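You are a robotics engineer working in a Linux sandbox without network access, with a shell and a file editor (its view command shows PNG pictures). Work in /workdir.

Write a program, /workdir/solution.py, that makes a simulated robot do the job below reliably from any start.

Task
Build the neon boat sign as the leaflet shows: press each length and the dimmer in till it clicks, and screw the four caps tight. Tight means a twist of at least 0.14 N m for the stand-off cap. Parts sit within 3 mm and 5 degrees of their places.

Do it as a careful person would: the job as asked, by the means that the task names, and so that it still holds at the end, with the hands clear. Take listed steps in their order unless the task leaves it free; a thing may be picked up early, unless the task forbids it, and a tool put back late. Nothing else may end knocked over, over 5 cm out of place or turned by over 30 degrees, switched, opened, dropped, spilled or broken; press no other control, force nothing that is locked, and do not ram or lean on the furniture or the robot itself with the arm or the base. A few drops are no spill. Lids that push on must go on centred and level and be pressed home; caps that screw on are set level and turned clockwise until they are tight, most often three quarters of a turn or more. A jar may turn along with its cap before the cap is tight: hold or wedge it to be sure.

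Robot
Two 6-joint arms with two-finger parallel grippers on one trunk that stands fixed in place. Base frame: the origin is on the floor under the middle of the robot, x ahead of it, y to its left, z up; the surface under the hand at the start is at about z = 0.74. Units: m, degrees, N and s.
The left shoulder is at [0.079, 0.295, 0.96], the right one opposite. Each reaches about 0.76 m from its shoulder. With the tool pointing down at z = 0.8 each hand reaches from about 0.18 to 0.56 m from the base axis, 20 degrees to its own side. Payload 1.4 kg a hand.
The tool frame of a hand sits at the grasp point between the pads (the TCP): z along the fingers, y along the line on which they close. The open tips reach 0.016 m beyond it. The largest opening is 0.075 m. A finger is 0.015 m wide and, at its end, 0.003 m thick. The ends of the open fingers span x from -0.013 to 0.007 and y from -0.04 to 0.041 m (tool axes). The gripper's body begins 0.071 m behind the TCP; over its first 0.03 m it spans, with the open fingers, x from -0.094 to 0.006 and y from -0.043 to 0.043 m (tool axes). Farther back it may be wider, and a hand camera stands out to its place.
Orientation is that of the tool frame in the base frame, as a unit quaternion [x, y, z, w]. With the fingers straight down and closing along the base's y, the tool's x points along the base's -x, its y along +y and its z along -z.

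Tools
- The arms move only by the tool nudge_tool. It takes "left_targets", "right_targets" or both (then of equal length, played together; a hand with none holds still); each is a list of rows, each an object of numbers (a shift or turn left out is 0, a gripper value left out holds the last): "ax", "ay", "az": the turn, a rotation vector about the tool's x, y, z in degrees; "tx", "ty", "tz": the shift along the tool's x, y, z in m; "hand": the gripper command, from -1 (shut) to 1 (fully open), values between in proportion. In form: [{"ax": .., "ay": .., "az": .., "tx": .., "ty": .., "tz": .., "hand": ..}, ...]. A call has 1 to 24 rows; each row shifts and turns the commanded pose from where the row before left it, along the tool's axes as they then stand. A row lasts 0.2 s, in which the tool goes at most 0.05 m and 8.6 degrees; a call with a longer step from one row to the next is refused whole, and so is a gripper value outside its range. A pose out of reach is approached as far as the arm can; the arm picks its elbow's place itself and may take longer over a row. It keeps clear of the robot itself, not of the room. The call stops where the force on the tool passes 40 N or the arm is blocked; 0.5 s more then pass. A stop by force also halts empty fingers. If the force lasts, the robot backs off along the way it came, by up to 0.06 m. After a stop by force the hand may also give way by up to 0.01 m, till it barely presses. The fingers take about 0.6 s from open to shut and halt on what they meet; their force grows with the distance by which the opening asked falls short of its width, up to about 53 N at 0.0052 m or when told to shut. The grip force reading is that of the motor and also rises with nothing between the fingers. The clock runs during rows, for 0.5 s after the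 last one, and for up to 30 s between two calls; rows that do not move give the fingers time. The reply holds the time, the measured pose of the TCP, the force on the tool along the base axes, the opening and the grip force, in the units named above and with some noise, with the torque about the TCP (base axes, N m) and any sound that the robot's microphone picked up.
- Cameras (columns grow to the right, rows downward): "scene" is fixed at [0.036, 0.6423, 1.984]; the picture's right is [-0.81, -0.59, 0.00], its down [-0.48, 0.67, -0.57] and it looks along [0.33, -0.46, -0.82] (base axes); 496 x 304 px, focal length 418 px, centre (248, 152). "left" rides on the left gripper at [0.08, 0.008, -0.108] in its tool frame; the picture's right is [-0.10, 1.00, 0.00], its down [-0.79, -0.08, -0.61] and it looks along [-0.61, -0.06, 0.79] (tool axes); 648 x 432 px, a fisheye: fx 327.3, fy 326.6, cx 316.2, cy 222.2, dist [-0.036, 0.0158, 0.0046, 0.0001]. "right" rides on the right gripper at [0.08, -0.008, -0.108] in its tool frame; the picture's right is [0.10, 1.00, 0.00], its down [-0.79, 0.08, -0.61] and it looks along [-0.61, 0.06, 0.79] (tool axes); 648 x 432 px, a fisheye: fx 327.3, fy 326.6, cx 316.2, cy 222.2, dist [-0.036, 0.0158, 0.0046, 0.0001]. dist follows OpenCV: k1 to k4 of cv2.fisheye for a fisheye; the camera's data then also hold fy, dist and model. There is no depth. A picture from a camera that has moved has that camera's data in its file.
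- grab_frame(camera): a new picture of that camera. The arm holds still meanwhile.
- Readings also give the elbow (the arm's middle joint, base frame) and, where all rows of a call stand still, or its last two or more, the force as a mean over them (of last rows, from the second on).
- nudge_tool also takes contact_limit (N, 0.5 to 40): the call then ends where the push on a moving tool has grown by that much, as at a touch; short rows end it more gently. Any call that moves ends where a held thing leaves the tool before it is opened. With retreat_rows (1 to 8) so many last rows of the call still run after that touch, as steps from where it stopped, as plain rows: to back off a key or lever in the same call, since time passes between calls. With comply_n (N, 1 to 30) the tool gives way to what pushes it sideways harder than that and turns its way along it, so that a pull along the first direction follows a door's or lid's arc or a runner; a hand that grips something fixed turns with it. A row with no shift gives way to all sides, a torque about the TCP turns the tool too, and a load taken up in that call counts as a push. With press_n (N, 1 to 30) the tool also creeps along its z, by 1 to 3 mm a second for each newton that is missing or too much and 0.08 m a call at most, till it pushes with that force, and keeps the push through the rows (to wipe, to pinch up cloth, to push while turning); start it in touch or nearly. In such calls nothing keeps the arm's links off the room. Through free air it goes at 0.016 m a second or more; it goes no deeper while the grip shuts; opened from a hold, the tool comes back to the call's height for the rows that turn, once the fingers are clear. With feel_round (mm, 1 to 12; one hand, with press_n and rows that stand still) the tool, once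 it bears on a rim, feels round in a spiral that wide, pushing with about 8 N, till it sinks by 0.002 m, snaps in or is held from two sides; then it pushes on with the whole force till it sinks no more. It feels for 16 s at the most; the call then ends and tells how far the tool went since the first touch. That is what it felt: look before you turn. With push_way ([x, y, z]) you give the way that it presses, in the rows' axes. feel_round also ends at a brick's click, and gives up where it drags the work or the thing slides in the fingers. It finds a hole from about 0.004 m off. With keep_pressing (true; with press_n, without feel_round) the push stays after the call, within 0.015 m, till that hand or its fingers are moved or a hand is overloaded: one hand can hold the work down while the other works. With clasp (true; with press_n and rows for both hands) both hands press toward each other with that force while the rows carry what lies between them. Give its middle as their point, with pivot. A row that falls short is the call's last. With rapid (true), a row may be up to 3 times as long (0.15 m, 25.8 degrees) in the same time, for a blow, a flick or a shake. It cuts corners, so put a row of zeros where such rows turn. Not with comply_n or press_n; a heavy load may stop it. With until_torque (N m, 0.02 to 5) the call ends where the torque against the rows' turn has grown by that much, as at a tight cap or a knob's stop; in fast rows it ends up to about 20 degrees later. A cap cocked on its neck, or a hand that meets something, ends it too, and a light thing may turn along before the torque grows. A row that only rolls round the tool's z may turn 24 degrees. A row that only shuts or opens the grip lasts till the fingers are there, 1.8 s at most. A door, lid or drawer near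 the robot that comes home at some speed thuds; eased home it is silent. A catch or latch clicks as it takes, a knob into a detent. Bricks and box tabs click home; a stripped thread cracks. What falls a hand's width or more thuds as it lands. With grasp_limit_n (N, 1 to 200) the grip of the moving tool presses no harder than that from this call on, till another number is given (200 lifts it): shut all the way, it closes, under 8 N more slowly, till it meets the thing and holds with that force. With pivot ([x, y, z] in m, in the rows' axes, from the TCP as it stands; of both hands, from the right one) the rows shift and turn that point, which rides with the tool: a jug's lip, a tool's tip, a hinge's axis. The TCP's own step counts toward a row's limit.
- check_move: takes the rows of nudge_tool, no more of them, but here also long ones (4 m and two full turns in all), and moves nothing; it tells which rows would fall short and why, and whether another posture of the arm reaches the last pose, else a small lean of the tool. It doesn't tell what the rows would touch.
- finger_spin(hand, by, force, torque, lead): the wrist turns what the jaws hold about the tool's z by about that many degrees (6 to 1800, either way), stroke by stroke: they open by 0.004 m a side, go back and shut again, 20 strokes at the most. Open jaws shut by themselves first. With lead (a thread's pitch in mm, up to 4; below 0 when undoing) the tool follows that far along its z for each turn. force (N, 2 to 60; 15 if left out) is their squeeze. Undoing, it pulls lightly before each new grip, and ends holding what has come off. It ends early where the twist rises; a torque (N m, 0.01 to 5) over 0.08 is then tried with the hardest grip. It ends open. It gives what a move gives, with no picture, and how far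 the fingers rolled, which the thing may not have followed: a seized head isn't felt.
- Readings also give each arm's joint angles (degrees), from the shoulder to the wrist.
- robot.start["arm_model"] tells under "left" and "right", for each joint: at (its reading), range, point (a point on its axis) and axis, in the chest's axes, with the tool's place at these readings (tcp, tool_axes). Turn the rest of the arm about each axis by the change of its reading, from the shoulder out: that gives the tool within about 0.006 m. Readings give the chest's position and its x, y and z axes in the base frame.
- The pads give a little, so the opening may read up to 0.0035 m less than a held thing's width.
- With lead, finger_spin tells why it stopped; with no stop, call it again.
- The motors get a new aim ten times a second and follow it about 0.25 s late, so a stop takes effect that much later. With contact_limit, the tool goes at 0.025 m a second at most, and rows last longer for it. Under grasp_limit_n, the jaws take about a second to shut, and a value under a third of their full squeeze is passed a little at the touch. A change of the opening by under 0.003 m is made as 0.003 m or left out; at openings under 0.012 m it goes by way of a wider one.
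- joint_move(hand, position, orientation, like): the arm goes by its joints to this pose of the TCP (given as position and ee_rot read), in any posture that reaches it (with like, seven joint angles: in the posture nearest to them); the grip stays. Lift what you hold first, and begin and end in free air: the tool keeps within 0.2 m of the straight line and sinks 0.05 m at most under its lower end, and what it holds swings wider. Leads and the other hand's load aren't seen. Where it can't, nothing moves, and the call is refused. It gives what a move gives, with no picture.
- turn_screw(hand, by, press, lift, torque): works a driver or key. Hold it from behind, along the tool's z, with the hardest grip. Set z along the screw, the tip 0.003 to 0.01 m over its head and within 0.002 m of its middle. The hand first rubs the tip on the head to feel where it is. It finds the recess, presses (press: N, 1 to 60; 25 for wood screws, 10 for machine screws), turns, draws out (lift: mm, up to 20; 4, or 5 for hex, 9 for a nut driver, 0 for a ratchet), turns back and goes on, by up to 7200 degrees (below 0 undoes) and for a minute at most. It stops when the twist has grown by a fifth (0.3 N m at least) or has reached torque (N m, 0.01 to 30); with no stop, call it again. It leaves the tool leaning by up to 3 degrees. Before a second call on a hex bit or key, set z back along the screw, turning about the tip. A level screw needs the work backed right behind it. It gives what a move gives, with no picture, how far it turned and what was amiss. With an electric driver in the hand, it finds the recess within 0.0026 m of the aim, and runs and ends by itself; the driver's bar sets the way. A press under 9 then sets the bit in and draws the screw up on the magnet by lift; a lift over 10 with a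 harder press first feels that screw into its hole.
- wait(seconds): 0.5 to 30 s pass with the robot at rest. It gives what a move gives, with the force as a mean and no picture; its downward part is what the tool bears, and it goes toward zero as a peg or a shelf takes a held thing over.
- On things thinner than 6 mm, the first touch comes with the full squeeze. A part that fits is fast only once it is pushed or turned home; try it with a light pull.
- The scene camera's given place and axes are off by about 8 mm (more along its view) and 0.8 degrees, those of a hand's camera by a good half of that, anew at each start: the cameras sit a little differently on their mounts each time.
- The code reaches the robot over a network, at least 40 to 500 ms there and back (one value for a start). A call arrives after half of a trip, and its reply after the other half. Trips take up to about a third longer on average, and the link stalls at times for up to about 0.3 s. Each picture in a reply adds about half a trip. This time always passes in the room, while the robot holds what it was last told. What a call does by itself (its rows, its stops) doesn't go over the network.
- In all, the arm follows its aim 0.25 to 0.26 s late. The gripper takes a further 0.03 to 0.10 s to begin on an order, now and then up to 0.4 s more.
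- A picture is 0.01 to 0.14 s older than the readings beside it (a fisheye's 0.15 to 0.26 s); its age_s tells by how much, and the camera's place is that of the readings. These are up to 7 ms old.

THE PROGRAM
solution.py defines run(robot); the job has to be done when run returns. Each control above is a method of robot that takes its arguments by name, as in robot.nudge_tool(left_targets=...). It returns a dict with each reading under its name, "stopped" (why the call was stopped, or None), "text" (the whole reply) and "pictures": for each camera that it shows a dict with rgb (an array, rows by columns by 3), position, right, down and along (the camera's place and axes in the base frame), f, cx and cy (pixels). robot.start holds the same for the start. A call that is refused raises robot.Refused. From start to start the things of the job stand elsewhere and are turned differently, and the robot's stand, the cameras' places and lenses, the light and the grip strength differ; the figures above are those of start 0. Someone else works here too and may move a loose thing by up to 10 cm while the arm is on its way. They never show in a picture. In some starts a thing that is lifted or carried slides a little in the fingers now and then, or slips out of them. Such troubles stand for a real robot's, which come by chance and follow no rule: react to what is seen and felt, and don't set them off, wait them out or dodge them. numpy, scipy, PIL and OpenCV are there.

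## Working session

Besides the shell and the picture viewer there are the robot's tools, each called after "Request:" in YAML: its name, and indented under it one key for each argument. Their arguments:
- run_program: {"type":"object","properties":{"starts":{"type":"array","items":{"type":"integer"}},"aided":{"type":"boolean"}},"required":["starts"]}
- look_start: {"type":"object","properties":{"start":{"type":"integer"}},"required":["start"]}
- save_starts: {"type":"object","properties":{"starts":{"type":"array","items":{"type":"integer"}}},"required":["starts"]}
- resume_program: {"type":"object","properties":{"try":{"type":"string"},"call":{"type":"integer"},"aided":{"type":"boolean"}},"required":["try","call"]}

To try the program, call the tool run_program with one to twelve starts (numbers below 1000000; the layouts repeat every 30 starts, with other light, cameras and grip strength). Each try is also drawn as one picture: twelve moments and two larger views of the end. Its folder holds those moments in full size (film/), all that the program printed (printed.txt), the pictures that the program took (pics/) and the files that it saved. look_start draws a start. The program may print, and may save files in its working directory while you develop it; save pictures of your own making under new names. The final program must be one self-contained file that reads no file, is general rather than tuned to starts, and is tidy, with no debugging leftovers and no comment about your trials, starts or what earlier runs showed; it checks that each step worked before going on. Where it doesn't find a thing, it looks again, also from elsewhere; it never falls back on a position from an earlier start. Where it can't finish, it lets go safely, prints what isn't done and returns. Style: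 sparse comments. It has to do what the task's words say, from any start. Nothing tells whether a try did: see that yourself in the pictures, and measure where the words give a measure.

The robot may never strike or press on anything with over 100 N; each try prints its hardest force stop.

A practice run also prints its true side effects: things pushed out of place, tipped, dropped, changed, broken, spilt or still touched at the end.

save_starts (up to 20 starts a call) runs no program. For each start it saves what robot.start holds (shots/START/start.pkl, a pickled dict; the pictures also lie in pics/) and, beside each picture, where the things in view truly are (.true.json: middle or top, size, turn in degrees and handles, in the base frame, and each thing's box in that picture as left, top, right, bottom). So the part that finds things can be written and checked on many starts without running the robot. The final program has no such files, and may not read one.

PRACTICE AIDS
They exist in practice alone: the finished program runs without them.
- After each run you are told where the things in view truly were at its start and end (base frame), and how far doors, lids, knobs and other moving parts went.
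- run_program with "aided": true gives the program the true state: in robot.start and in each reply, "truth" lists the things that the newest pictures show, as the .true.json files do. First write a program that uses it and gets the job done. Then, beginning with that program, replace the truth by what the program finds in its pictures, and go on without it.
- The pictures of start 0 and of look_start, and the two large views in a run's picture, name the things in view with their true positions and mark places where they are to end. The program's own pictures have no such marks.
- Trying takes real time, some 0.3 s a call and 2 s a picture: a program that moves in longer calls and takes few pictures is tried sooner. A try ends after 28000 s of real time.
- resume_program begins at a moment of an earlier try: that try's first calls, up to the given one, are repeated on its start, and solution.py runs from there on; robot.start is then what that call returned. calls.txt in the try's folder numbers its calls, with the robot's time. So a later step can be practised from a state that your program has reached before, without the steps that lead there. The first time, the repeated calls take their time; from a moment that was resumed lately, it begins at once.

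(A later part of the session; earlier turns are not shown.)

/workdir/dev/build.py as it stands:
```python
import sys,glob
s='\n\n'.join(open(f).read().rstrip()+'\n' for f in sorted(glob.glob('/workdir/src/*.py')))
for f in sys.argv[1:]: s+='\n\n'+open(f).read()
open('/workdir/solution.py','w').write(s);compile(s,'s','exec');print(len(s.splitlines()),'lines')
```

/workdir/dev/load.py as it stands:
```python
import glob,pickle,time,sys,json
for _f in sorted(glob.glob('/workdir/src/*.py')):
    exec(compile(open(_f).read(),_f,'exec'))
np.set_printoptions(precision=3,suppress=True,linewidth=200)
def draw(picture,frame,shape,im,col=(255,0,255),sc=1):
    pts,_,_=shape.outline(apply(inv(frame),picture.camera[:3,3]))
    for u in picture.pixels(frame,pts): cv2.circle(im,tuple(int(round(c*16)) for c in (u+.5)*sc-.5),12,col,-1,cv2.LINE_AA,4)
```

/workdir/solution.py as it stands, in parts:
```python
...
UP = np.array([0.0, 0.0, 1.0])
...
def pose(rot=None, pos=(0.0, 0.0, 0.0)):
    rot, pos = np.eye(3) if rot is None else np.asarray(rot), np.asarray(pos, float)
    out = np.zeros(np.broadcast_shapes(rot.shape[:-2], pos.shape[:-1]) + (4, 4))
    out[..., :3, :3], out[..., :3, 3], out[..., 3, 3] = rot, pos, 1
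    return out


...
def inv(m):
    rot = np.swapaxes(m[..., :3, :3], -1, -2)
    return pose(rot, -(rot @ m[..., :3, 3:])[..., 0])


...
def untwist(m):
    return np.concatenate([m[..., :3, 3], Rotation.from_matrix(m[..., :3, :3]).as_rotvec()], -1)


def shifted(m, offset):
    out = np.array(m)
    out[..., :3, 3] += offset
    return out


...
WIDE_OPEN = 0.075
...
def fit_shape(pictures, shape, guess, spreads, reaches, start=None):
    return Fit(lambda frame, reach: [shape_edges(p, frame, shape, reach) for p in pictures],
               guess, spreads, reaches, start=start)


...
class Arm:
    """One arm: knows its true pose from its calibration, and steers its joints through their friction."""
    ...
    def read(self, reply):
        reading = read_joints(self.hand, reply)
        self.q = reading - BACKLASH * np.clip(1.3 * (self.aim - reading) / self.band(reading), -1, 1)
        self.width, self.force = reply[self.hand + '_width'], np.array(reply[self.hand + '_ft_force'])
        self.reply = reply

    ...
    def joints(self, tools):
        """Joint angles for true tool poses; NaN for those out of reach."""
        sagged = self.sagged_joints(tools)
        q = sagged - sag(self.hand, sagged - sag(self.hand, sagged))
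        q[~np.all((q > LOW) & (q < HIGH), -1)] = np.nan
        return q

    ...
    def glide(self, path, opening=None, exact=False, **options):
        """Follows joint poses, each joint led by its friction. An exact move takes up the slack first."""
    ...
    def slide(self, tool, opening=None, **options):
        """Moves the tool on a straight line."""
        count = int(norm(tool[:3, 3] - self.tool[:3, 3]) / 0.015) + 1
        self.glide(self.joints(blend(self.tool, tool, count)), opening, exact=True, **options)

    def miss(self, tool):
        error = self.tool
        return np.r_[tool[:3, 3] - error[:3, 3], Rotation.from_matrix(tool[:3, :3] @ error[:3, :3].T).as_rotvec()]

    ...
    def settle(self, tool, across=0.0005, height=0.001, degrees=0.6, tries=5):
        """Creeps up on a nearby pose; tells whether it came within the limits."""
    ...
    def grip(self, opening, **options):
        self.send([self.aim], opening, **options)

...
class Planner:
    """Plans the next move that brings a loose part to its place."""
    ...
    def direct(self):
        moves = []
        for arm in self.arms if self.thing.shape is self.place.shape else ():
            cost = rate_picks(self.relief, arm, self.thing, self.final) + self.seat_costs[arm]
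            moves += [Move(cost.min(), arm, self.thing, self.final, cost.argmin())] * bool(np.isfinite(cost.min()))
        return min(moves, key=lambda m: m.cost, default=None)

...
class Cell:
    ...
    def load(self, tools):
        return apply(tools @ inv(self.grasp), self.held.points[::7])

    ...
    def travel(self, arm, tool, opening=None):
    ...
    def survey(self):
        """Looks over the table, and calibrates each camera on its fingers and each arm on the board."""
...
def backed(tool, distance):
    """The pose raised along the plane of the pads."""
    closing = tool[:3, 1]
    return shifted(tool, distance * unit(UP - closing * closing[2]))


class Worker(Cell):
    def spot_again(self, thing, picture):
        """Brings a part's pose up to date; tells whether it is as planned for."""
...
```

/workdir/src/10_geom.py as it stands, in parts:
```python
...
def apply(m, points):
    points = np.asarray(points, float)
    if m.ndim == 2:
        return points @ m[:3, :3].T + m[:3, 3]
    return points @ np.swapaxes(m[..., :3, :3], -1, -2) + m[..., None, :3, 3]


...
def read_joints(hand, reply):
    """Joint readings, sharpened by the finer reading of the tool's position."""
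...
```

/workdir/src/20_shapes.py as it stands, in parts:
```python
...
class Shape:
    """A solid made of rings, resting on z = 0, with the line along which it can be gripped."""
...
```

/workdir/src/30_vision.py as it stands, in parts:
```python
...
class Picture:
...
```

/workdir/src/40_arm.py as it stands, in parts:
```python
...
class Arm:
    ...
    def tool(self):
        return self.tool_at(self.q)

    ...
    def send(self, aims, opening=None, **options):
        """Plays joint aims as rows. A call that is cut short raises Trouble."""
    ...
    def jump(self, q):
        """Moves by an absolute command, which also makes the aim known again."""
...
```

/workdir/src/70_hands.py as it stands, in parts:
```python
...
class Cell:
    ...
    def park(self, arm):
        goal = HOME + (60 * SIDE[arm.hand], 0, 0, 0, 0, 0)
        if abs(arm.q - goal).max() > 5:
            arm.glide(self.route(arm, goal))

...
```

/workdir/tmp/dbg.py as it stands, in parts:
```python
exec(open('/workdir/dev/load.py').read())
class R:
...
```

View /workdir/tmp/m.png

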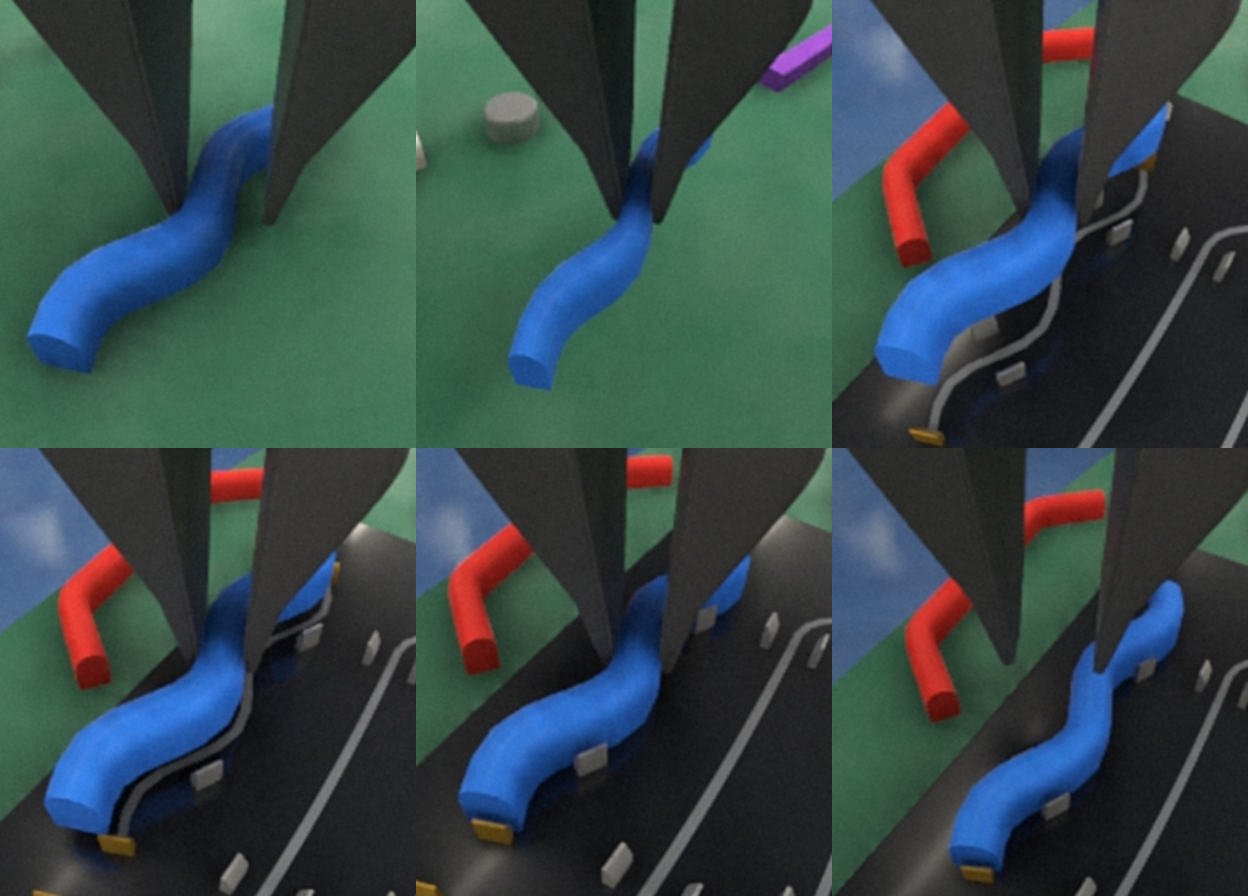

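```bash
cd /workdir
cat > dev/harness.py <<'E'
import pickle,os,time,traceback,re
np.set_printoptions(precision=2,suppress=True,linewidth=200)
LOG=open('log.txt','w');SHOTS=[];CALLS=[]
S6=np.array([1000,1000,1000,57.3,57.3,57.3])
def log(*a): print(*a,file=LOG,flush=True)
class Spy:
    def __init__(s,robot,count=0): s._r=robot;s.start=robot.start;s.Refused=robot.Refused;s.count=count;s.truth=robot.start.get('truth');s.time=robot.start.get('time_s',0)
    def __getattr__(s,name):
        f=getattr(s._r,name)
        def call(**k):
            try: r=f(**k)
            except s.Refused as e: log('  REFUSED',name,str(e)[:300]);raise
            s.count+=1;s.time=r.get('time_s',s.time)
            if r.get('pictures'): s.truth=r.get('truth')
            CALLS.append((s.count,name,k,{a:b for a,b in r.items() if a not in('pictures','truth')}))
            extra=[l for l in r['text'].splitlines() if not re.match(r'(time_s|left_|right_|chest|right joints|left joints)',l)]
            if extra and name!='grab_frame': log('  #%d %s: %s'%(s.count,name,' | '.join(extra)[:400]))
            return r
        return call
_look=Arm.look
def look(arm):
    p=_look(arm);p.number=len(SHOTS)
    SHOTS.append(dict(call=arm.robot.count,hand=arm.hand,q=p.q,tool=p.tool,mount=p.mount,gain=arm.gain,width=arm.width,truth=arm.robot.truth,force=arm.force));return p
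Arm.look=look
class _P(pickle.Pickler):
    def persistent_id(s,o):
        if isinstance(o,Spy): return 'robot'
        if isinstance(o,type) and globals().get(o.__name__) is o and o.__module__==Arm.__module__: return 'class '+o.__name__
def checkpoint(w,tag,*more):
    with open('ck_%s.pkl'%tag,'wb') as f: _P(f).dump((w.robot.count,w,more))
    log('checkpoint',tag,'call',w.robot.count,'t',w.robot.time)
def restore(robot,path):
    spy=Spy(robot) if robot else None
    class U(pickle.Unpickler):
        def persistent_load(s,i): return spy if i=='robot' else globals()[i[6:]]
    count,w,more=U(open(path,'rb')).load()
    if spy: spy.count=count
    return (w,*more)
def true_of(robot,name):
    t=robot.truth;t=t['things'] if isinstance(t,dict) else t or []
    return [(x['centre'],x['yaw'],x.get('tilt')) for x in t if name in x['name']]
def guarded(f):
    def run(robot):
        try: f(robot)
        except Exception: s=traceback.format_exc();log(s);print(s[-600:])
        finally: pickle.dump((SHOTS,CALLS),open('calls.pkl','wb'))
    return run
E
cat > dev/x2.py <<'E'
@guarded
def run(robot):
    robot=Spy(robot);w=Worker(robot)
    w.survey();checkpoint(w,'survey')
    place=w.bench.places[0]
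    moves=[Planner(w.bench,list(w.arms.values()),t,place).direct() for t in w.bench.things if t.shape is place.shape]
    move=min([m for m in moves if m],key=lambda m:m.cost);arm,thing=move.arm,move.thing
    w.travel(arm,thing.pose@move.hold@pose(None,-.09*UP),WIDE_OPEN)
    above=arm.look();log(w.spot_again(thing,above));tool=thing.pose@move.hold
    def show(tag,t): log(tag,'miss',arm.miss(t)*S6,'F',arm.force,'lead',arm.aim-arm.q,'w',arm.width)
    log('friction',arm.friction)
    arm.glide(arm.joints(np.array([backed(tool, 0.035)])), move.opening);show('hover',backed(tool,.035))
    arm.slide(backed(tool, 0.003));show('low',backed(tool,.003))
    fit = fit_shape([above, arm.look()], thing.shape, thing.pose, (0.004, 0.004, 0.002, 0.3, 0.3, 3), (6, 4, 3))
    log('refit',untwist(inv(thing.pose)@fit.pose)*S6,fit.count,fit.share);thing.pose=fit.pose;tool=thing.pose@move.hold
    for k in range(3): arm.settle(tool,0.001, 0.0007, 2,1);show('settle',tool)
    checkpoint(w,'grasp',move,place)
    for f in (4,8,12,16,22,30,45,200,12):
        arm.grip(0,grasp_limit_n=f);a=arm.width
        r=robot.wait(seconds=1);arm.read(r);log('limit',f,a,arm.width,r[arm.hand+'_grip_force']);arm.look()
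    arm.grip(.02);arm.grip(0,grasp_limit_n=12);log(arm.width);arm.look()
    for k in range(4):
        arm.glide(arm.joints(np.array([shifted(arm.tool, .02 * UP)])));arm.look();log(arm.width,arm.reply[arm.hand+'_grip_force'],true_of(robot,'wave'))
    arm.slide(shifted(tool,.002*UP));arm.grip(.02)
E
python3 dev/build.py dev/harness.py dev/x2.py
```

```text
1465 lines
```

Request:
run_program:
  starts: [0,2]
  aided: true

```text
start 0: the program ran to its end; ended at 149 s after 100 calls; force stops 0; side effects: ns wave a is still touched; picture: runs/008_start0/film.png
truly, at the start (base frame, m): sign backboard middle [0.495, -0.05, 0.758], turned -90.0 degrees; neon wave middle [0.399, -0.376, 0.748], turned -92.0 degrees; neon wave middle [0.662, -0.372, 0.748], turned 89.0 degrees; neon hull middle [0.308, 0.091, 0.748], turned -84.0 degrees; neon deck line middle [0.458, 0.213, 0.746], turned -102.0 degrees; neon mast middle [0.41, 0.268, 0.748], turned 5.0 degrees; neon pennant middle [0.743, 0.376, 0.746], turned 158.0 degrees; neon mainsail middle [0.554, 0.204, 0.748], turned -88.0 degrees; neon jib middle [0.534, 0.327, 0.748], turned -88.0 degrees; neon sun middle [0.605, -0.577, 0.748], turned 45.0 degrees; neon horizon middle [0.397, -0.584, 0.746], turned 77.0 degrees; long neon gleam middle [0.649, 0.191, 0.746], turned 115.0 degrees; short neon gleam middle [0.553, 0.428, 0.746], turned 7.0 degrees; neon gull middle [0.455, -0.283, 0.748], turned -98.0 degrees; neon gull middle [0.517, -0.362, 0.748], turned 102.0 degrees; dimmer middle [0.337, 0.258, 0.75], turned 63.0 degrees
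truly, at the end (base frame, m): sign backboard middle [0.495, -0.05, 0.758], turned -90.0 degrees; neon wave middle [0.393, -0.374, 0.748], turned -92.0 degrees; neon wave middle [0.662, -0.372, 0.748], turned 89.0 degrees; neon hull middle [0.308, 0.091, 0.748], turned -84.0 degrees; neon deck line middle [0.458, 0.213, 0.746], turned -102.0 degrees; neon mast middle [0.41, 0.268, 0.748], turned 5.0 degrees; neon pennant middle [0.743, 0.376, 0.746], turned 158.0 degrees; neon mainsail middle [0.554, 0.204, 0.748], turned -88.0 degrees; neon jib middle [0.534, 0.327, 0.748], turned -88.0 degrees; neon sun middle [0.605, -0.577, 0.748], turned 45.0 degrees; neon horizon middle [0.397, -0.584, 0.746], turned 77.0 degrees; long neon gleam middle [0.649, 0.191, 0.746], turned 115.0 degrees; short neon gleam middle [0.553, 0.428, 0.746], turned 7.0 degrees; neon gull middle [0.455, -0.283, 0.748], turned -98.0 degrees; neon gull middle [0.517, -0.362, 0.748], turned 102.0 degrees; dimmer middle [0.337, 0.258, 0.75], turned 63.0 degrees

start 2: the program ran to its end; ended at 124 s after 100 calls; force stops 0; side effects: none; picture: runs/008_start2/film.png
truly, at the start (base frame, m): sign backboard middle [0.394, -0.061, 0.758], turned -97.0 degrees; neon wave middle [0.265, -0.332, 0.748], turned -85.0 degrees; neon wave middle [0.303, -0.433, 0.748], turned -6.0 degrees; neon hull middle [0.223, 0.265, 0.748], turned -121.0 degrees; neon deck line middle [0.619, 0.309, 0.746], turned 92.0 degrees; neon mast middle [0.319, 0.245, 0.748], turned 5.0 degrees; neon pennant middle [0.345, 0.435, 0.746], turned 99.0 degrees; neon mainsail middle [0.416, 0.206, 0.748], turned -82.0 degrees; neon jib middle [0.427, 0.309, 0.748], turned -97.0 degrees; neon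 sun middle [0.506, -0.613, 0.748], turned -46.0 degrees; neon horizon middle [0.384, -0.354, 0.746], turned 26.0 degrees; long neon gleam middle [0.513, 0.312, 0.746], turned -78.0 degrees; short neon gleam middle [0.501, 0.416, 0.746], turned 54.0 degrees; neon gull middle [0.385, -0.543, 0.748], turned 1.0 degrees; neon gull middle [0.306, -0.55, 0.748], turned -57.0 degrees; dimmer middle [0.27, 0.451, 0.75], turned -162.0 degrees
truly, at the end (base frame, m): sign backboard middle [0.394, -0.061, 0.758], turned -97.0 degrees; neon wave middle [0.265, -0.332, 0.748], turned -85.0 degrees; neon wave middle [0.301, -0.429, 0.748], turned -3.0 degrees; neon hull middle [0.223, 0.265, 0.748], turned -121.0 degrees; neon deck line middle [0.619, 0.309, 0.746], turned 92.0 degrees; neon mast middle [0.319, 0.245, 0.748], turned 5.0 degrees; neon pennant middle [0.345, 0.435, 0.746], turned 99.0 degrees; neon mainsail middle [0.416, 0.206, 0.748], turned -82.0 degrees; neon jib middle [0.427, 0.309, 0.748], turned -97.0 degrees; neon sun middle [0.506, -0.613, 0.748], turned -46.0 degrees; neon horizon middle [0.384, -0.354, 0.746], turned 26.0 degrees; long neon gleam middle [0.513, 0.312, 0.746], turned -78.0 degrees; short neon gleam middle [0.501, 0.416, 0.746], turned 54.0 degrees; neon gull middle [0.385, -0.543, 0.748], turned 1.0 degrees; neon gull middle [0.306, -0.55, 0.748], turned -57.0 degrees; dimmer middle [0.27, 0.451, 0.75], turned -162.0 degrees
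```

```bash
cd /workdir && cat runs/008_start0/log.txt; cat runs/008_start2/log.txt
```

```text
checkpoint survey call 52 t 84.6
True
friction [0.87 0.92 0.95 0.88 1.07 1.1 ]
hover miss [ 7.59 -1.05  3.98 -0.44 -1.25 -0.22] F [-0.6  1.4  2.4] lead [-0.28  1.26  0.31 -1.38  1.01 -0.66] w 0.0211
low miss [ 2.88  0.36  2.62  0.16 -0.58  0.25] F [ 0.9 -1.   3.6] lead [ 0.49  1.12  0.93 -1.19 -0.89  0.79] w 0.0211
refit [ 0.38  0.27  1.53 -0.02 -0.32 -0.15] 112 0.9180327868852459
settle miss [ 0.87 -0.35  1.51  0.03 -0.16 -0.09] F [-4.8  0.5  1.1] lead [ 0.53  1.06 -1.52 -0.74  1.07 -0.96] w 0.0211
settle miss [ 0.1  -0.78  1.87 -0.05 -0.07 -0.35] F [-0.7  0.1 -3.3] lead [ 0.48 -1.77 -1.43 -0.63  0.95 -0.76] w 0.0211
settle miss [-0.78  0.63 -0.18  0.48 -0.22  0.01] F [-1.4 -0.3 -4.6] lead [ 0.41 -1.66 -1.55  1.48 -0.88  0.85] w 0.0211
checkpoint grasp call 60 t 102.4
limit 4 0.0078 0.0078 21.5
limit 8 0.0078 0.0078 21.3
limit 12 0.0078 0.0078 21.8
limit 16 0.0078 0.0078 21.2
limit 22 0.0078 0.0078 21.1
limit 30 0.007 0.007 40.6
limit 45 0.0066 0.0066 47.4
limit 200 0.0066 0.0066 47.2
limit 12 0.0066 0.0066 47.6
0.009
0.0086 7.6 [([0.401, -0.376, 0.767], -93.0, 0), ([0.662, -0.372, 0.748], 89.0, 0)]
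0.0086 8.6 [([0.402, -0.377, 0.786], -93.0, 0), ([0.662, -0.372, 0.748], 89.0, 0)]
0.0086 8.4 [([0.401, -0.376, 0.805], -93.0, 0), ([0.662, -0.372, 0.748], 89.0, 0)]
0.0086 8.3 [([0.401, -0.376, 0.825], -93.0, 0), ([0.662, -0.372, 0.748], 89.0, 0)]
checkpoint survey call 52 t 71.8
True
friction [1.24 0.96 1.1  1.   1.09 0.99]
hover miss [ 6.6  -1.87  2.84 -0.33 -0.85  0.1 ] F [-0.6 -1.1  2.5] lead [ 0.82  1.13  0.44 -1.31 -1.14  1.07] w 0.021
low miss [ 5.38 -0.71  2.99  0.02 -1.05  0.46] F [-0.2 -2.   2.3] lead [ 0.68  0.73  0.91 -1.28 -0.59  0.75] w 0.021
refit [ 0.1   0.06  0.1   0.05 -0.05  0.09] 115 0.9745762711864406
settle miss [ 1.03 -1.22  1.1  -0.02  0.3  -0.12] F [-0.8 -0.1  2.7] lead [ 0.53  0.74  0.53 -0.94  1.21 -0.88] w 0.021
settle miss [-0.81  1.41  0.47  1.58  0.21  0.28] F [-0.3 -1.4  2.3] lead [ 0.82  0.8   0.55 -1.02 -1.38  0.88] w 0.021
settle miss [ 1.52 -0.96  0.73  1.85 -0.79 -0.01] F [-1.  -1.   0.9] lead [ 0.65  0.7   0.56  0.9  -1.19  0.77] w 0.021
checkpoint grasp call 60 t 85.2
limit 4 0.0115 0.0073 33.4
limit 8 0.0073 0.0073 33.1
limit 12 0.0073 0.0073 32.9
limit 16 0.0073 0.0073 33.1
limit 22 0.0073 0.0073 32.8
limit 30 0.0073 0.0073 33.0
limit 45 0.007 0.007 46.4
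limit 200 0.007 0.007 46.8
limit 12 0.007 0.007 46.9
0.0091
0.0091 9.2 [([0.265, -0.332, 0.748], -85.0, 0), ([0.306, -0.432, 0.768], -3.0, 0)]
0.0091 9.7 [([0.265, -0.332, 0.748], -85.0, 0), ([0.309, -0.434, 0.788], -3.0, 1)]
0.0091 9.0 [([0.265, -0.332, 0.748], -85.0, 0), ([0.314, -0.436, 0.808], -3.0, 1)]
0.0091 9.2 [([0.265, -0.332, 0.748], -85.0, 0), ([0.317, -0.438, 0.828], -3.0, 1)]
```

```bash
cd /workdir && cat > dev/an.py <<'E'
exec(open('/workdir/dev/load.py').read())
import os
_src=open('/workdir/dev/harness.py').read().replace("open('log.txt','w')","sys.stdout");exec(_src)
def load_run(d):
    shots,calls=pickle.load(open(f'/workdir/runs/{d}/calls.pkl','rb'))
    files=sorted(glob.glob(f'/workdir/runs/{d}/pics/*.png'),key=lambda f:int(os.path.basename(f).split('_')[0]))
    files=[f for f in files if not os.path.basename(f).startswith('000')][-len(shots):]
    for s,f in zip(shots,files): s['file']=f
    return shots,calls
def pic(s):
    j=json.load(open(s['file'][:-3]+'json'));j['rgb']=cv2.imread(s['file'])[...,::-1].copy()
    p=Picture(j,s['gain'],s['mount'],s['width']);p.q,p.hand=s['q'],s['hand'];p.place(s['tool']);p.raw=j['rgb'][...,::-1].copy();return p
def sheet(ims,cols,out='/workdir/tmp/m.png'):
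    ims=list(ims);ims+=[ims[0]*0]*(-len(ims)%cols)
    cv2.imwrite(out,np.vstack([np.hstack(ims[i:i+cols]) for i in range(0,len(ims),cols)]))
def crop(p,solids=(),box=(190,450,32,312),sc=1.3,text=''):
    im=cv2.resize(p.raw,None,fx=sc,fy=sc,interpolation=cv2.INTER_CUBIC)
    for i,(f,s) in enumerate(solids): draw(p,f,s,im,[(255,0,255),(0,255,255),(0,0,255)][i%3],sc)
    x0,x1,y0,y1=(int(v*sc) for v in box);im=im[y0:y1,x0:x1][::-1,::-1].copy()
    cv2.putText(im,text,(4,14),0,.5,(0,255,255),1);return im
E
cat > tmp/a.py <<'E'
exec(open('/workdir/dev/an.py').read())
ims=[]
for d in ('008_start0','008_start2'):
    shots,calls=load_run(d);w,move,place=restore(None,f'runs/{d}/ck_grasp.pkl')
    for i in (25,26,33,35,38):
        p=pic(shots[i]);g=inv(move.thing.pose)@shots[26]['tool'] if i>25 else inv(move.thing.pose)@p.tool
        ims.append(crop(p,[(p.tool@inv(g),move.thing.shape)],sc=1.0,text='%d w%.1f'%(i,p.opening*1000)))
sheet(ims,5)
E
python3 tmp/a.py
```

```text
(no output)
```

View /workdir/tmp/m.png

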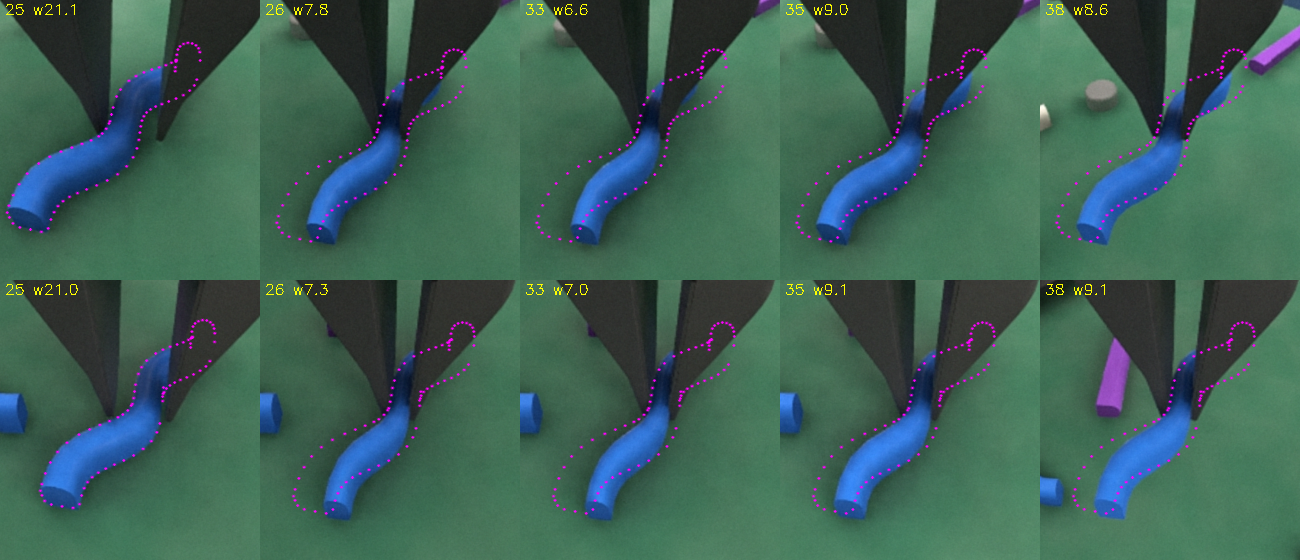

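```bash
cd /workdir && cat > dev/x3.py <<'E'
@guarded
def run(robot):
    robot=Spy(robot);w=Worker(robot);arm=w.arms['right'];rng=np.random.default_rng(1);D=[]
    for a in w.arms.values(): a.jump(a.q)
    w.park(w.arms['left'])
    P=np.array([25.,38,-18,55,10,-30]);band=np.array([.4,1.45,1.25,1.25,1.05,.9])
    def go(tag,aims):
        a0,q0=arm.aim.copy(),read_joints('right',arm.reply)
        arm.send(list(aims));D.append((tag,a0,q0,np.array(aims),read_joints('right',arm.reply),arm.reply['time_s']))
    go('init',[P,P])
    for n in (1,2,4,8):
        for k in range(6):
            s=rng.choice([-1,1],6)*(band+rng.uniform(.5,2.5,6))
            go('away',[P+s]*2)
            go('in%d'%n,list(np.linspace(P+s,P-np.sign(s)*band,n+1)[1:]))
            if k<2: go('still',[arm.aim]*3)
    for sign in (1,-1):
        go('away',[P+sign*(band+.5)]*2)
        for k in range(8): go('mono',[arm.aim+sign*.12])
    for name,amps in (('d8',np.linspace(1.6,.7,8)),('d12',np.linspace(2,.6,12)),('e6',np.repeat(np.linspace(1.4,.75,6),2)),('d16',np.linspace(2.4,.6,16))):
        signs=(-1.)**(np.arange(len(amps))//(2 if name[0]=='e' else 1))
        for k in range(6):
            s=rng.choice([-1,1],6);c=P+rng.uniform(-2,2,6)
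            go('away',[c+s*(band*2+.5)]*2)
            go(name,[c+band*a*g*s*-1 for a,g in zip(amps,signs)]+[c])
    pickle.dump(D,open('D.pkl','wb'))
E
python3 dev/build.py dev/harness.py dev/x3.py
```

```text
1467 lines
```

Request:
run_program:
  starts: [0,2]
  aided: true

```text
start 0: the program ran to its end; ended at 241 s after 128 calls; force stops 0; side effects: none; picture: runs/009_start0/film.png
truly, at the start (base frame, m): sign backboard middle [0.495, -0.05, 0.758], turned -90.0 degrees; neon wave middle [0.399, -0.376, 0.748], turned -92.0 degrees; neon wave middle [0.662, -0.372, 0.748], turned 89.0 degrees; neon hull middle [0.308, 0.091, 0.748], turned -84.0 degrees; neon deck line middle [0.458, 0.213, 0.746], turned -102.0 degrees; neon mast middle [0.41, 0.268, 0.748], turned 5.0 degrees; neon pennant middle [0.743, 0.376, 0.746], turned 158.0 degrees; neon mainsail middle [0.554, 0.204, 0.748], turned -88.0 degrees; neon jib middle [0.534, 0.327, 0.748], turned -88.0 degrees; neon sun middle [0.605, -0.577, 0.748], turned 45.0 degrees; neon horizon middle [0.397, -0.584, 0.746], turned 77.0 degrees; long neon gleam middle [0.649, 0.191, 0.746], turned 115.0 degrees; short neon gleam middle [0.553, 0.428, 0.746], turned 7.0 degrees; neon gull middle [0.455, -0.283, 0.748], turned -98.0 degrees; neon gull middle [0.517, -0.362, 0.748], turned 102.0 degrees; dimmer middle [0.337, 0.258, 0.75], turned 63.0 degrees
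truly, at the end (base frame, m): sign backboard middle [0.495, -0.05, 0.758], turned -90.0 degrees; neon wave middle [0.399, -0.376, 0.748], turned -92.0 degrees; neon wave middle [0.662, -0.372, 0.748], turned 89.0 degrees; neon hull middle [0.308, 0.091, 0.748], turned -84.0 degrees; neon deck line middle [0.458, 0.213, 0.746], turned -102.0 degrees; neon mast middle [0.41, 0.268, 0.748], turned 5.0 degrees; neon pennant middle [0.743, 0.376, 0.746], turned 158.0 degrees; neon mainsail middle [0.554, 0.204, 0.748], turned -88.0 degrees; neon jib middle [0.534, 0.327, 0.748], turned -88.0 degrees; neon sun middle [0.605, -0.577, 0.748], turned 45.0 degrees; neon horizon middle [0.397, -0.584, 0.746], turned 77.0 degrees; long neon gleam middle [0.649, 0.191, 0.746], turned 115.0 degrees; short neon gleam middle [0.553, 0.428, 0.746], turned 7.0 degrees; neon gull middle [0.455, -0.283, 0.748], turned -98.0 degrees; neon gull middle [0.517, -0.362, 0.748], turned 102.0 degrees; dimmer middle [0.337, 0.258, 0.75], turned 63.0 degrees

start 2: the program ran to its end; ended at 220 s after 128 calls; force stops 0; side effects: none; picture: runs/009_start2/film.png
truly, at the start (base frame, m): sign backboard middle [0.394, -0.061, 0.758], turned -97.0 degrees; neon wave middle [0.265, -0.332, 0.748], turned -85.0 degrees; neon wave middle [0.303, -0.433, 0.748], turned -6.0 degrees; neon hull middle [0.223, 0.265, 0.748], turned -121.0 degrees; neon deck line middle [0.619, 0.309, 0.746], turned 92.0 degrees; neon mast middle [0.319, 0.245, 0.748], turned 5.0 degrees; neon pennant middle [0.345, 0.435, 0.746], turned 99.0 degrees; neon mainsail middle [0.416, 0.206, 0.748], turned -82.0 degrees; neon jib middle [0.427, 0.309, 0.748], turned -97.0 degrees; neon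 sun middle [0.506, -0.613, 0.748], turned -46.0 degrees; neon horizon middle [0.384, -0.354, 0.746], turned 26.0 degrees; long neon gleam middle [0.513, 0.312, 0.746], turned -78.0 degrees; short neon gleam middle [0.501, 0.416, 0.746], turned 54.0 degrees; neon gull middle [0.385, -0.543, 0.748], turned 1.0 degrees; neon gull middle [0.306, -0.55, 0.748], turned -57.0 degrees; dimmer middle [0.27, 0.451, 0.75], turned -162.0 degrees
truly, at the end (base frame, m): sign backboard middle [0.394, -0.061, 0.758], turned -97.0 degrees; neon wave middle [0.265, -0.332, 0.748], turned -85.0 degrees; neon wave middle [0.303, -0.433, 0.748], turned -6.0 degrees; neon hull middle [0.223, 0.265, 0.748], turned -121.0 degrees; neon deck line middle [0.619, 0.309, 0.746], turned 92.0 degrees; neon mast middle [0.319, 0.245, 0.748], turned 5.0 degrees; neon pennant middle [0.345, 0.435, 0.746], turned 99.0 degrees; neon mainsail middle [0.416, 0.206, 0.748], turned -82.0 degrees; neon jib middle [0.427, 0.309, 0.748], turned -97.0 degrees; neon sun middle [0.506, -0.613, 0.748], turned -46.0 degrees; neon horizon middle [0.384, -0.354, 0.746], turned 26.0 degrees; long neon gleam middle [0.513, 0.312, 0.746], turned -78.0 degrees; short neon gleam middle [0.501, 0.416, 0.746], turned 54.0 degrees; neon gull middle [0.385, -0.543, 0.748], turned 1.0 degrees; neon gull middle [0.306, -0.55, 0.748], turned -57.0 degrees; dimmer middle [0.27, 0.451, 0.75], turned -162.0 degrees
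```

```bash
cd /workdir && cat > tmp/a.py <<'E'
import pickle,numpy as np
np.set_printoptions(precision=2,suppress=True,linewidth=200)
for s in (0,2):
    D=pickle.load(open(f'runs/009_start{s}/D.pkl','rb'));print('start',s)
    for tag in ('away','in1','in2','in4','in8'):
        L=np.array([(a[-1]-q) for t,a0,q0,a,q,_ in D if t==tag]);S=np.array([np.sign(q-q0)*(abs(q-q0)>.3) for t,a0,q0,a,q,_ in D if t==tag])
        print(tag,'+',np.array([L[S[:,j]>0,j].mean() for j in range(6)]),np.array([L[S[:,j]>0,j].std() for j in range(6)]),'-',np.array([L[S[:,j]<0,j].mean() for j in range(6)]),np.array([L[S[:,j]<0,j].std() for j in range(6)]))
    print('still',np.abs([q-q0 for t,a0,q0,a,q,_ in D if t=='still']).max(0))
    if s==0:
      for t,a0,q0,a,q,_ in D:
        if t=='mono': print(q-q0,a[-1]-q)
    for tag in ('d8','d12','e6','d16'):
        L=np.array([(a[-1]-q) for t,a0,q0,a,q,_ in D if t==tag]);print(tag,L.mean(0),L.std(0))
E
python3 tmp/a.py
```

```text
start 0
away + [0.17 1.27 1.1  0.83 1.09 0.79] [0.11 0.35 0.6  0.31 0.13 0.15] - [-0.24 -1.68 -0.98 -1.34 -0.94 -0.78] [0.16 0.38 0.61 0.43 0.14 0.15]
in1 + [0.37 1.6   nan 1.78 1.3  1.2 ] [0.1  0.2   nan 0.36 0.19 0.1 ] - [-0.19 -1.92 -1.36 -1.33 -1.22 -1.13] [0.04 0.33 0.34 0.21 0.09 0.08]
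in2 + [0.32 1.01 1.17 1.04 1.   0.93] [0.23 0.   0.   0.16 0.16 0.19] - [  nan -2.09 -0.87 -1.38 -1.32 -1.05] [ nan 0.31 0.63 0.24 0.05 0.15]
in4 + [0.38 1.45 0.64 1.38 1.05 0.83] [0.02 0.18 0.24 0.05 0.02 0.11] - [-0.32 -1.89 -1.53 -1.16 -1.05 -0.8 ] [0.07 0.02 0.   0.   0.14 0.1 ]
in8 + [0.43 1.5  1.16 1.09 1.25 0.87] [0.06 0.06 0.12 0.16 0.   0.05] - [-0.31 -1.86 -1.35 -1.2  -1.   -0.9 ] [0.06 0.2  0.09 0.2  0.04 0.08]
still [0.07 0.34 0.52 0.56 0.22 0.41]
[-0.02 -0.05  0.64  0.01  0.29 -0.  ] [0.4  1.35 0.92 1.03 0.96 0.71]
[ 0.29  0.17 -0.04  0.28  0.1   0.1 ] [0.23 1.31 1.08 0.87 0.99 0.74]
[-0.    0.11  0.01  0.11  0.2   0.2 ] [0.35 1.31 1.18 0.88 0.91 0.66]
[ 0.14 -0.03  0.59  0.01  0.02  0.1 ] [0.33 1.47 0.71 0.99 1.01 0.67]
[ 0.16  0.18  0.02  0.37 -0.02 -0.01] [0.29 1.41 0.82 0.74 1.15 0.8 ]
[-0.   -0.01  0.06 -0.04  0.4   0.2 ] [0.41 1.53 0.88 0.91 0.87 0.72]
[ 0.17  0.22 -0.    0.25 -0.01  0.1 ] [0.37 1.43 1.   0.78 1.   0.74]
[0.13 0.04 0.02 0.2  0.01 0.  ] [0.35 1.52 1.1  0.7  1.11 0.86]
[-0.05  0.02 -0.68  0.07 -0.08 -0.19] [-0.25 -1.29 -0.88 -1.23 -1.08 -0.73]
[-0.04 -0.03 -0.02 -0.16 -0.12 -0.21] [-0.33 -1.37 -0.98 -1.19 -1.09 -0.64]
[-0.2   0.05 -0.19 -0.02  0.   -0.1 ] [-0.25 -1.54 -0.9  -1.29 -1.21 -0.66]
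[ 0.05  0.01 -0.2  -0.   -0.48 -0.1 ] [-0.42 -1.67 -0.83 -1.41 -0.84 -0.68]
[-0.06 -0.04 -0.02 -0.19 -0.12 -0.1 ] [-0.47 -1.74 -0.93 -1.33 -0.84 -0.7 ]
[-0.39  0.   -0.07 -0.07  0.   -0.3 ] [-0.21 -1.87 -0.98 -1.38 -0.97 -0.52]
[-0.08 -0.02 -1.01 -0.    0.01 -0.1 ] [-0.25 -1.96 -0.09 -1.5  -1.09 -0.54]
[-0.15 -0.02 -0.02 -0.01 -0.02 -0.2 ] [-0.22 -2.06 -0.18 -1.61 -1.2  -0.46]
d8 [-0.05 -0.4   0.05 -0.15  0.18  0.1 ] [0.13 0.91 0.56 0.46 0.41 0.34]
d12 [-0.02 -0.54  0.14 -0.34 -0.03  0.  ] [0.12 0.43 0.26 0.23 0.29 0.18]
e6 [-0.08 -0.27  0.35 -0.42  0.11 -0.02] [0.1  0.21 0.34 0.17 0.07 0.1 ]
d16 [-0.02 -0.35  0.06 -0.31  0.07  0.02] [0.09 0.27 0.18 0.17 0.08 0.1 ]
start 2
away + [0.38 1.17 0.86 0.91 1.1  0.84] [0.17 0.72 0.33 0.31 0.15 0.2 ] - [-0.43 -1.69 -0.99 -1.23 -0.91 -0.87] [0.17 0.38 0.6  0.3  0.17 0.2 ]
in1 + [0.42 1.74  nan 1.98 1.27 0.8 ] [0.18 0.21  nan 0.06 0.13 0.  ] - [-0.53 -1.55 -1.79 -1.04 -1.09 -1.1 ] [0.07 0.07 0.31 0.18 0.12 0.07]
in2 + [0.37 1.47 0.54 1.55 1.   1.02] [0.15 0.   0.29 0.21 0.05 0.08] - [  nan -1.83 -1.59 -1.21 -1.15 -1.25] [ nan 0.27 0.33 0.21 0.07 0.05]
in4 + [0.36 1.17 0.99 1.2  1.22 0.75] [0.14 0.   0.15 0.03 0.1  0.09] - [-0.51 -1.94 -1.29 -1.34 -0.91 -0.9 ] [0.05 0.13 0.35 0.14 0.05 0.1 ]
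in8 + [0.53 1.32 1.23 0.93 1.04 0.87] [0.04 0.13 0.18 0.08 0.   0.17] - [-0.53 -2.   -1.09 -1.37 -0.99 -0.9 ] [0.04 0.04 0.27 0.12 0.1  0.14]
still [0.14 0.4  0.32 0.45 0.32 0.41]
d8 [-0.13 -0.34 -0.12 -0.16  0.15  0.12] [0.24 0.77 0.28 0.35 0.42 0.34]
d12 [-0.06 -0.33 -0.07 -0.28  0.   -0.01] [0.21 0.41 0.31 0.23 0.22 0.21]
e6 [-0.08 -0.22  0.13 -0.42  0.12  0.  ] [0.14 0.16 0.58 0.38 0.06 0.12]
d16 [-0.07 -0.29  0.13 -0.28  0.09 -0.04] [0.05 0.2  0.32 0.07 0.07 0.09]/workdir/tmp/a.py:7: RuntimeWarning: Mean of empty slice.
  print(tag,'+',np.array([L[S[:,j]>0,j].mean() for j in range(6)]),np.array([L[S[:,j]>0,j].std() for j in range(6)]),'-',np.array([L[S[:,j]<0,j].mean() for j in range(6)]),np.array([L[S[:,j]<0,j].std() for j in range(6)]))
numpy/_core/_methods.py:144: RuntimeWarning: invalid value encountered in scalar divide
  ret = ret.dtype.type(ret / rcount)
numpy/_core/_methods.py:222: RuntimeWarning: Degrees of freedom <= 0 for slice
  ret = _var(a, axis=axis, dtype=dtype, out=out, ddof=ddof,
numpy/_core/_methods.py:180: RuntimeWarning: invalid value encountered in divide
  arrmean = um.true_divide(arrmean, div, out=arrmean,
numpy/_core/_methods.py:214: RuntimeWarning: invalid value encountered in scalar divide
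  ret = ret.dtype.type(ret / rcount)
```

```bash
cd /workdir && cat > tmp/a.py <<'E'
exec(open('/workdir/dev/an.py').read())
def squashed(shape,grasp,s):
    m=grasp@np.diag([1,s,1,1])@inv(grasp)
    return Shape(shape.name,shape.colour,apply(m,shape.rings),shape.line,shape.width)
ims=[]
for d in ('008_start0','008_start2'):
    shots,calls=load_run(d);w,move,place=restore(None,f'runs/{d}/ck_grasp.pkl')
    for i in (26,31,33,35,38):
        p=pic(shots[i]);res=[]
        for s in np.arange(.5,1.01,.025):
            g=move.hold
            for k in range(2):
                sh=squashed(move.thing.shape,g,s);f=fit_shape([p],sh,p.tool@inv(g),(.003,.001,.002,3,3,3),(14,10,6,4,3));g=inv(f.pose)@p.tool
            res.append((f.misfit,s,f,sh,g))
        m,s,f,sh,g=min(res,key=lambda r:r[0])
        print(i,p.opening*1000,'scale %.3f'%s,'-> %.1f'%(12*s),'misfit %.2f'%m,f.count,f.visible,untwist(inv(move.hold)@g)*S6,[round(r[0],1) for r in res][::2])
        ims.append(crop(p,[(f.pose,sh)],sc=1.0,text='%d w%.1f'%(i,p.opening*1000)))
sheet(ims,5)
E
python3 tmp/a.py
```

```text
26 7.8 scale 0.675 -> 8.1 misfit 0.06 33 33 [-0.95 -0.2  -0.55  0.32 -1.03  0.93] [np.float64(2.0), np.float64(1.2), np.float64(0.4), np.float64(0.1), np.float64(0.1), np.float64(0.4), np.float64(0.9), np.float64(1.4), np.float64(1.6), np.float64(2.2), np.float64(3.2)]
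31 7.0 scale 0.625 -> 7.5 misfit 0.06 33 33 [-1.07 -0.61 -0.41 -1.3  -1.47  0.51] [np.float64(1.4), np.float64(0.5), np.float64(0.1), np.float64(0.1), np.float64(0.3), np.float64(0.7), np.float64(1.3), np.float64(1.7), np.float64(1.9), np.float64(3.1), np.float64(3.3)]
33 6.6 scale 0.625 -> 7.5 misfit 0.06 33 33 [-0.96 -0.59 -0.58 -0.83 -1.26  0.8 ] [np.float64(1.3), np.float64(0.4), np.float64(0.1), np.float64(0.1), np.float64(0.3), np.float64(0.9), np.float64(1.4), np.float64(1.6), np.float64(2.0), np.float64(2.5), np.float64(3.3)]
35 9.0 scale 0.750 -> 9.0 misfit 0.10 40 41 [-2.11 -0.03 -3.48 -1.27 -1.85 -1.91] [np.float64(2.7), np.float64(2.0), np.float64(1.5), np.float64(0.9), np.float64(0.2), np.float64(0.1), np.float64(0.2), np.float64(0.6), np.float64(1.6), np.float64(1.8), np.float64(1.8)]
38 8.6 scale 0.750 -> 9.0 misfit 0.05 40 40 [-2.07  0.02 -3.78 -0.83 -1.45 -1.86] [np.float64(2.8), np.float64(2.1), np.float64(1.4), np.float64(0.8), np.float64(0.2), np.float64(0.1), np.float64(0.1), np.float64(0.6), np.float64(1.5), np.float64(1.9), np.float64(1.8)]
26 7.3 scale 0.650 -> 7.8 misfit 0.03 31 31 [ 0.73 -0.13  2.17  1.84  0.82  1.98] [np.float64(1.6), np.float64(0.9), np.float64(0.1), np.float64(0.0), np.float64(0.2), np.float64(0.5), np.float64(1.1), np.float64(2.1), np.float64(2.4), np.float64(2.7), np.float64(3.3)]
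31 7.3 scale 0.650 -> 7.8 misfit 0.03 31 31 [ 0.81 -0.21  2.02  1.63  0.67  2.11] [np.float64(1.5), np.float64(0.9), np.float64(0.2), np.float64(0.0), np.float64(0.2), np.float64(0.5), np.float64(1.2), np.float64(2.0), np.float64(2.4), np.float64(3.1), np.float64(3.3)]
33 7.0 scale 0.625 -> 7.5 misfit 0.03 31 31 [ 0.63 -0.24  2.52  0.87  0.81  1.77] [np.float64(1.3), np.float64(0.6), np.float64(0.1), np.float64(0.1), np.float64(0.3), np.float64(0.6), np.float64(1.5), np.float64(2.4), np.float64(2.6), np.float64(3.2), np.float64(3.4)]
35 9.1 scale 0.725 -> 8.7 misfit 0.07 32 32 [ 0.49 -0.35  2.78  0.18  0.81  1.29] [np.float64(2.3), np.float64(1.9), np.float64(1.3), np.float64(0.8), np.float64(0.2), np.float64(0.1), np.float64(0.2), np.float64(0.7), np.float64(1.2), np.float64(1.8), np.float64(2.3)]
38 9.1 scale 0.725 -> 8.7 misfit 0.07 32 32 [ 0.54 -0.38  2.49  0.28  0.49  1.45] [np.float64(2.4), np.float64(1.9), np.float64(1.3), np.float64(0.9), np.float64(0.2), np.float64(0.1), np.float64(0.2), np.float64(0.6), np.float64(1.4), np.float64(2.0), np.float64(2.2)]
```

```bash
cd /workdir && cat tmp/kcal3.py; python3 -c "
import pickle
v=pickle.load(open('tmp/views.pkl','rb'));print(type(v),len(v));x=v[0] if isinstance(v,list) else v[list(v)[0]]
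print(x if not isinstance(x,list) else (len(x),x[0]))" | cut -c1-300 | head -40
```

```text
exec(open('dev/load.py').read())
from scipy.optimize import least_squares
V=pickle.load(open('tmp/views.pkl','rb'));X0=MOUNT
S=[]
for s in (9,0,2):
  for h in ('left','right'):
    W=[v for v in V if v['s']==s and v['h']==h];q=np.array([v['q'] for v in W])
    S.append(dict(s=s,h=h,q=q,qc=np.array([v['qc'] for v in W]),g=weight_torque(h,q),M=np.array([v['M'] for v in W]),B=W[0]['B']))
DB=np.array([.35,1.7,1.3,1.2,1.05,.85])
def run(sig,label,zp=1):
    def res(x,show=False):
        out=[];st=x[:19];pr=[st*.01]
        for i,d in enumerate(S):
            p=x[28+i*21:28+i*21+21];b=x[19+i//2*3:22+i//2*3]
            dr=np.clip((d['qc']-d['q'])/DB*1.3,-1,1)
            qq=d['q']+p[:6]*sig[0]*np.array([.5,.7,.7,2,2,1])+st[:6]*d['g']*[0,1,1,1,1,0]+st[6:12]*dr+st[12:18]*np.tanh(d['g']/.1)*[0,0,0,1,1,0]
            root=pose(None,arm_root(d['h']));F=link_frames(d['h'],qq)
            Tl=F[-1]@FLANGE
            Tl=shifted(Tl,(F[2][:,:3,3]-F[1][:,:3,3])*p[18]*sig[5]+(F[3][:,:3,3]-F[2][:,:3,3])*p[19]*sig[5]+(F[4][:,:3,3]-F[3][:,:3,3])*p[20]*sig[5])
            Tl=root@twist(p[6:12]*np.repeat(sig[1:3],3))@inv(root)@Tl
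            Tc=Tl@twist(p[12:18]*np.repeat(sig[3:5],3))@X0[d['h']]
            B=d['B']@twist(np.r_[b[:2]*.0003,st[18]*.001*zp,0,0,b[2]*.005]);Em=Tc@d['M']@inv(B);pt=Tl[:,:3,3]
            out.append(np.c_[((Em[:,:3,:3]@pt[...,None])[...,0]+Em[:,:3,3]-pt)/.0003,np.degrees(untwist(Em)[:,3:])/.07]);pr+=[p,b*.7]
            if show: print('  ',d['s'],d['h'][0],(out[-1].std(0)*[.3,.3,.3,.07,.07,.07]).round(2),'off',(p[:6]*sig[0]*np.array([.5,.7,.7,2,2,1])).round(1),'base',(p[6:9]*sig[1]*1e3).round(1),np.degrees(p[9:12]*sig[2]).round(2),'fl',(p[12:15]*sig[3]*1e3).round(0),np.degrees(p[15:18]*sig[4]).round(1),(p[18:]*sig[5]*1e3).round(1))
        if show: print('   sag',st[:6],'lash',st[6:12],'glash',st[12:18],'z',st[18])
        return np.r_[np.ravel(out),np.concatenate(pr)]
    o=least_squares(res,np.zeros(28+21*6),max_nfev=8);print(label,'cost',o.cost);res(o.x,True)
run([1,.004,.01,.01,.06,.003],'all')
run([1,.004,.01,.01,.06,1e-6],'noscale',0)
<class 'list'> 132
{'s': 9, 'h': 'left', 'q': array([-24.38121737,  57.03807302, -43.91742886,  76.21948339,
       -16.2049948 , -81.99628037]), 'qc': array([-24.74305275,  58.51171392, -44.68741056,  76.94602358,
       -17.12282532, -82.99531312]), 'M': array([[-0.59890875, -0.79442013, -0.10101961,  0.03359059],
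       [-0.75974808,  0.52377695,  0.38527985, -0.13657984],
       [-0.25316233,  0.30749693, -0.91725377,  0.1988088 ],
       [ 0.        ,  0.        ,  0.        ,  1.        ]]), 'B': array([[ 2.22044605e-16,  1.00000000e+00,  0.00000000e+00,
         3.95000000e-01],
       [-1.00000000e+00,  2.22044605e-16, -0.00000000e+00,
        -5.00000000e-02],
       [-0.00000000e+00,  0.00000000e+00,  1.00000000e+00,
         7.66000000e-01],
       [ 0.00000000e+00,  0.00000000e+00,  0.00000000e+00,
         1.00000000e+00]]), 'info': array([[ 2.02165599e+08,  2.53635455e+07, -2.39303738e+07,
         5.14834043e+06, -2.56302696e+07,  1.06060111e+07],
       [ 2.53635455e+07,  3.01371005e+08, -4.99987236e+07,
         4.62854311e+07, -4.85942889e+06,  6.57758481e+06],
       [-2.39303738e+07, -4.99987236e+07,  5.16755204e+07,
        -1.15038159e+07,  3.22943359e+06, -2.88911539e+05],
       [ 5.14834043e+06,  4.62854311e+07, -1.15038159e+07,
         7.59499610e+06, -9.61985735e+05,  9.53113064e+05],
       [-2.56302696e+07, -4.85942889e+06,  3.22943359e+06,
        -9.61985735e+05,  3.39328703e+06, -1.45215280e+06],
       [ 1.06060111e+07,  6.57758481e+06, -2.88911539e+05,
         9.53113064e+05, -1.45215280e+06,  1.90243887e+06]]), 'n': 219, 'share': 0.9776785714285714, 'mis': np.float64(0.08693285395697711), 't': 0.10067033767700195, 'sd': array([0.00039298, 0.0004    , 0.00030641, 0.00289435, 0.0030741 ,
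       0.00093894])}
```

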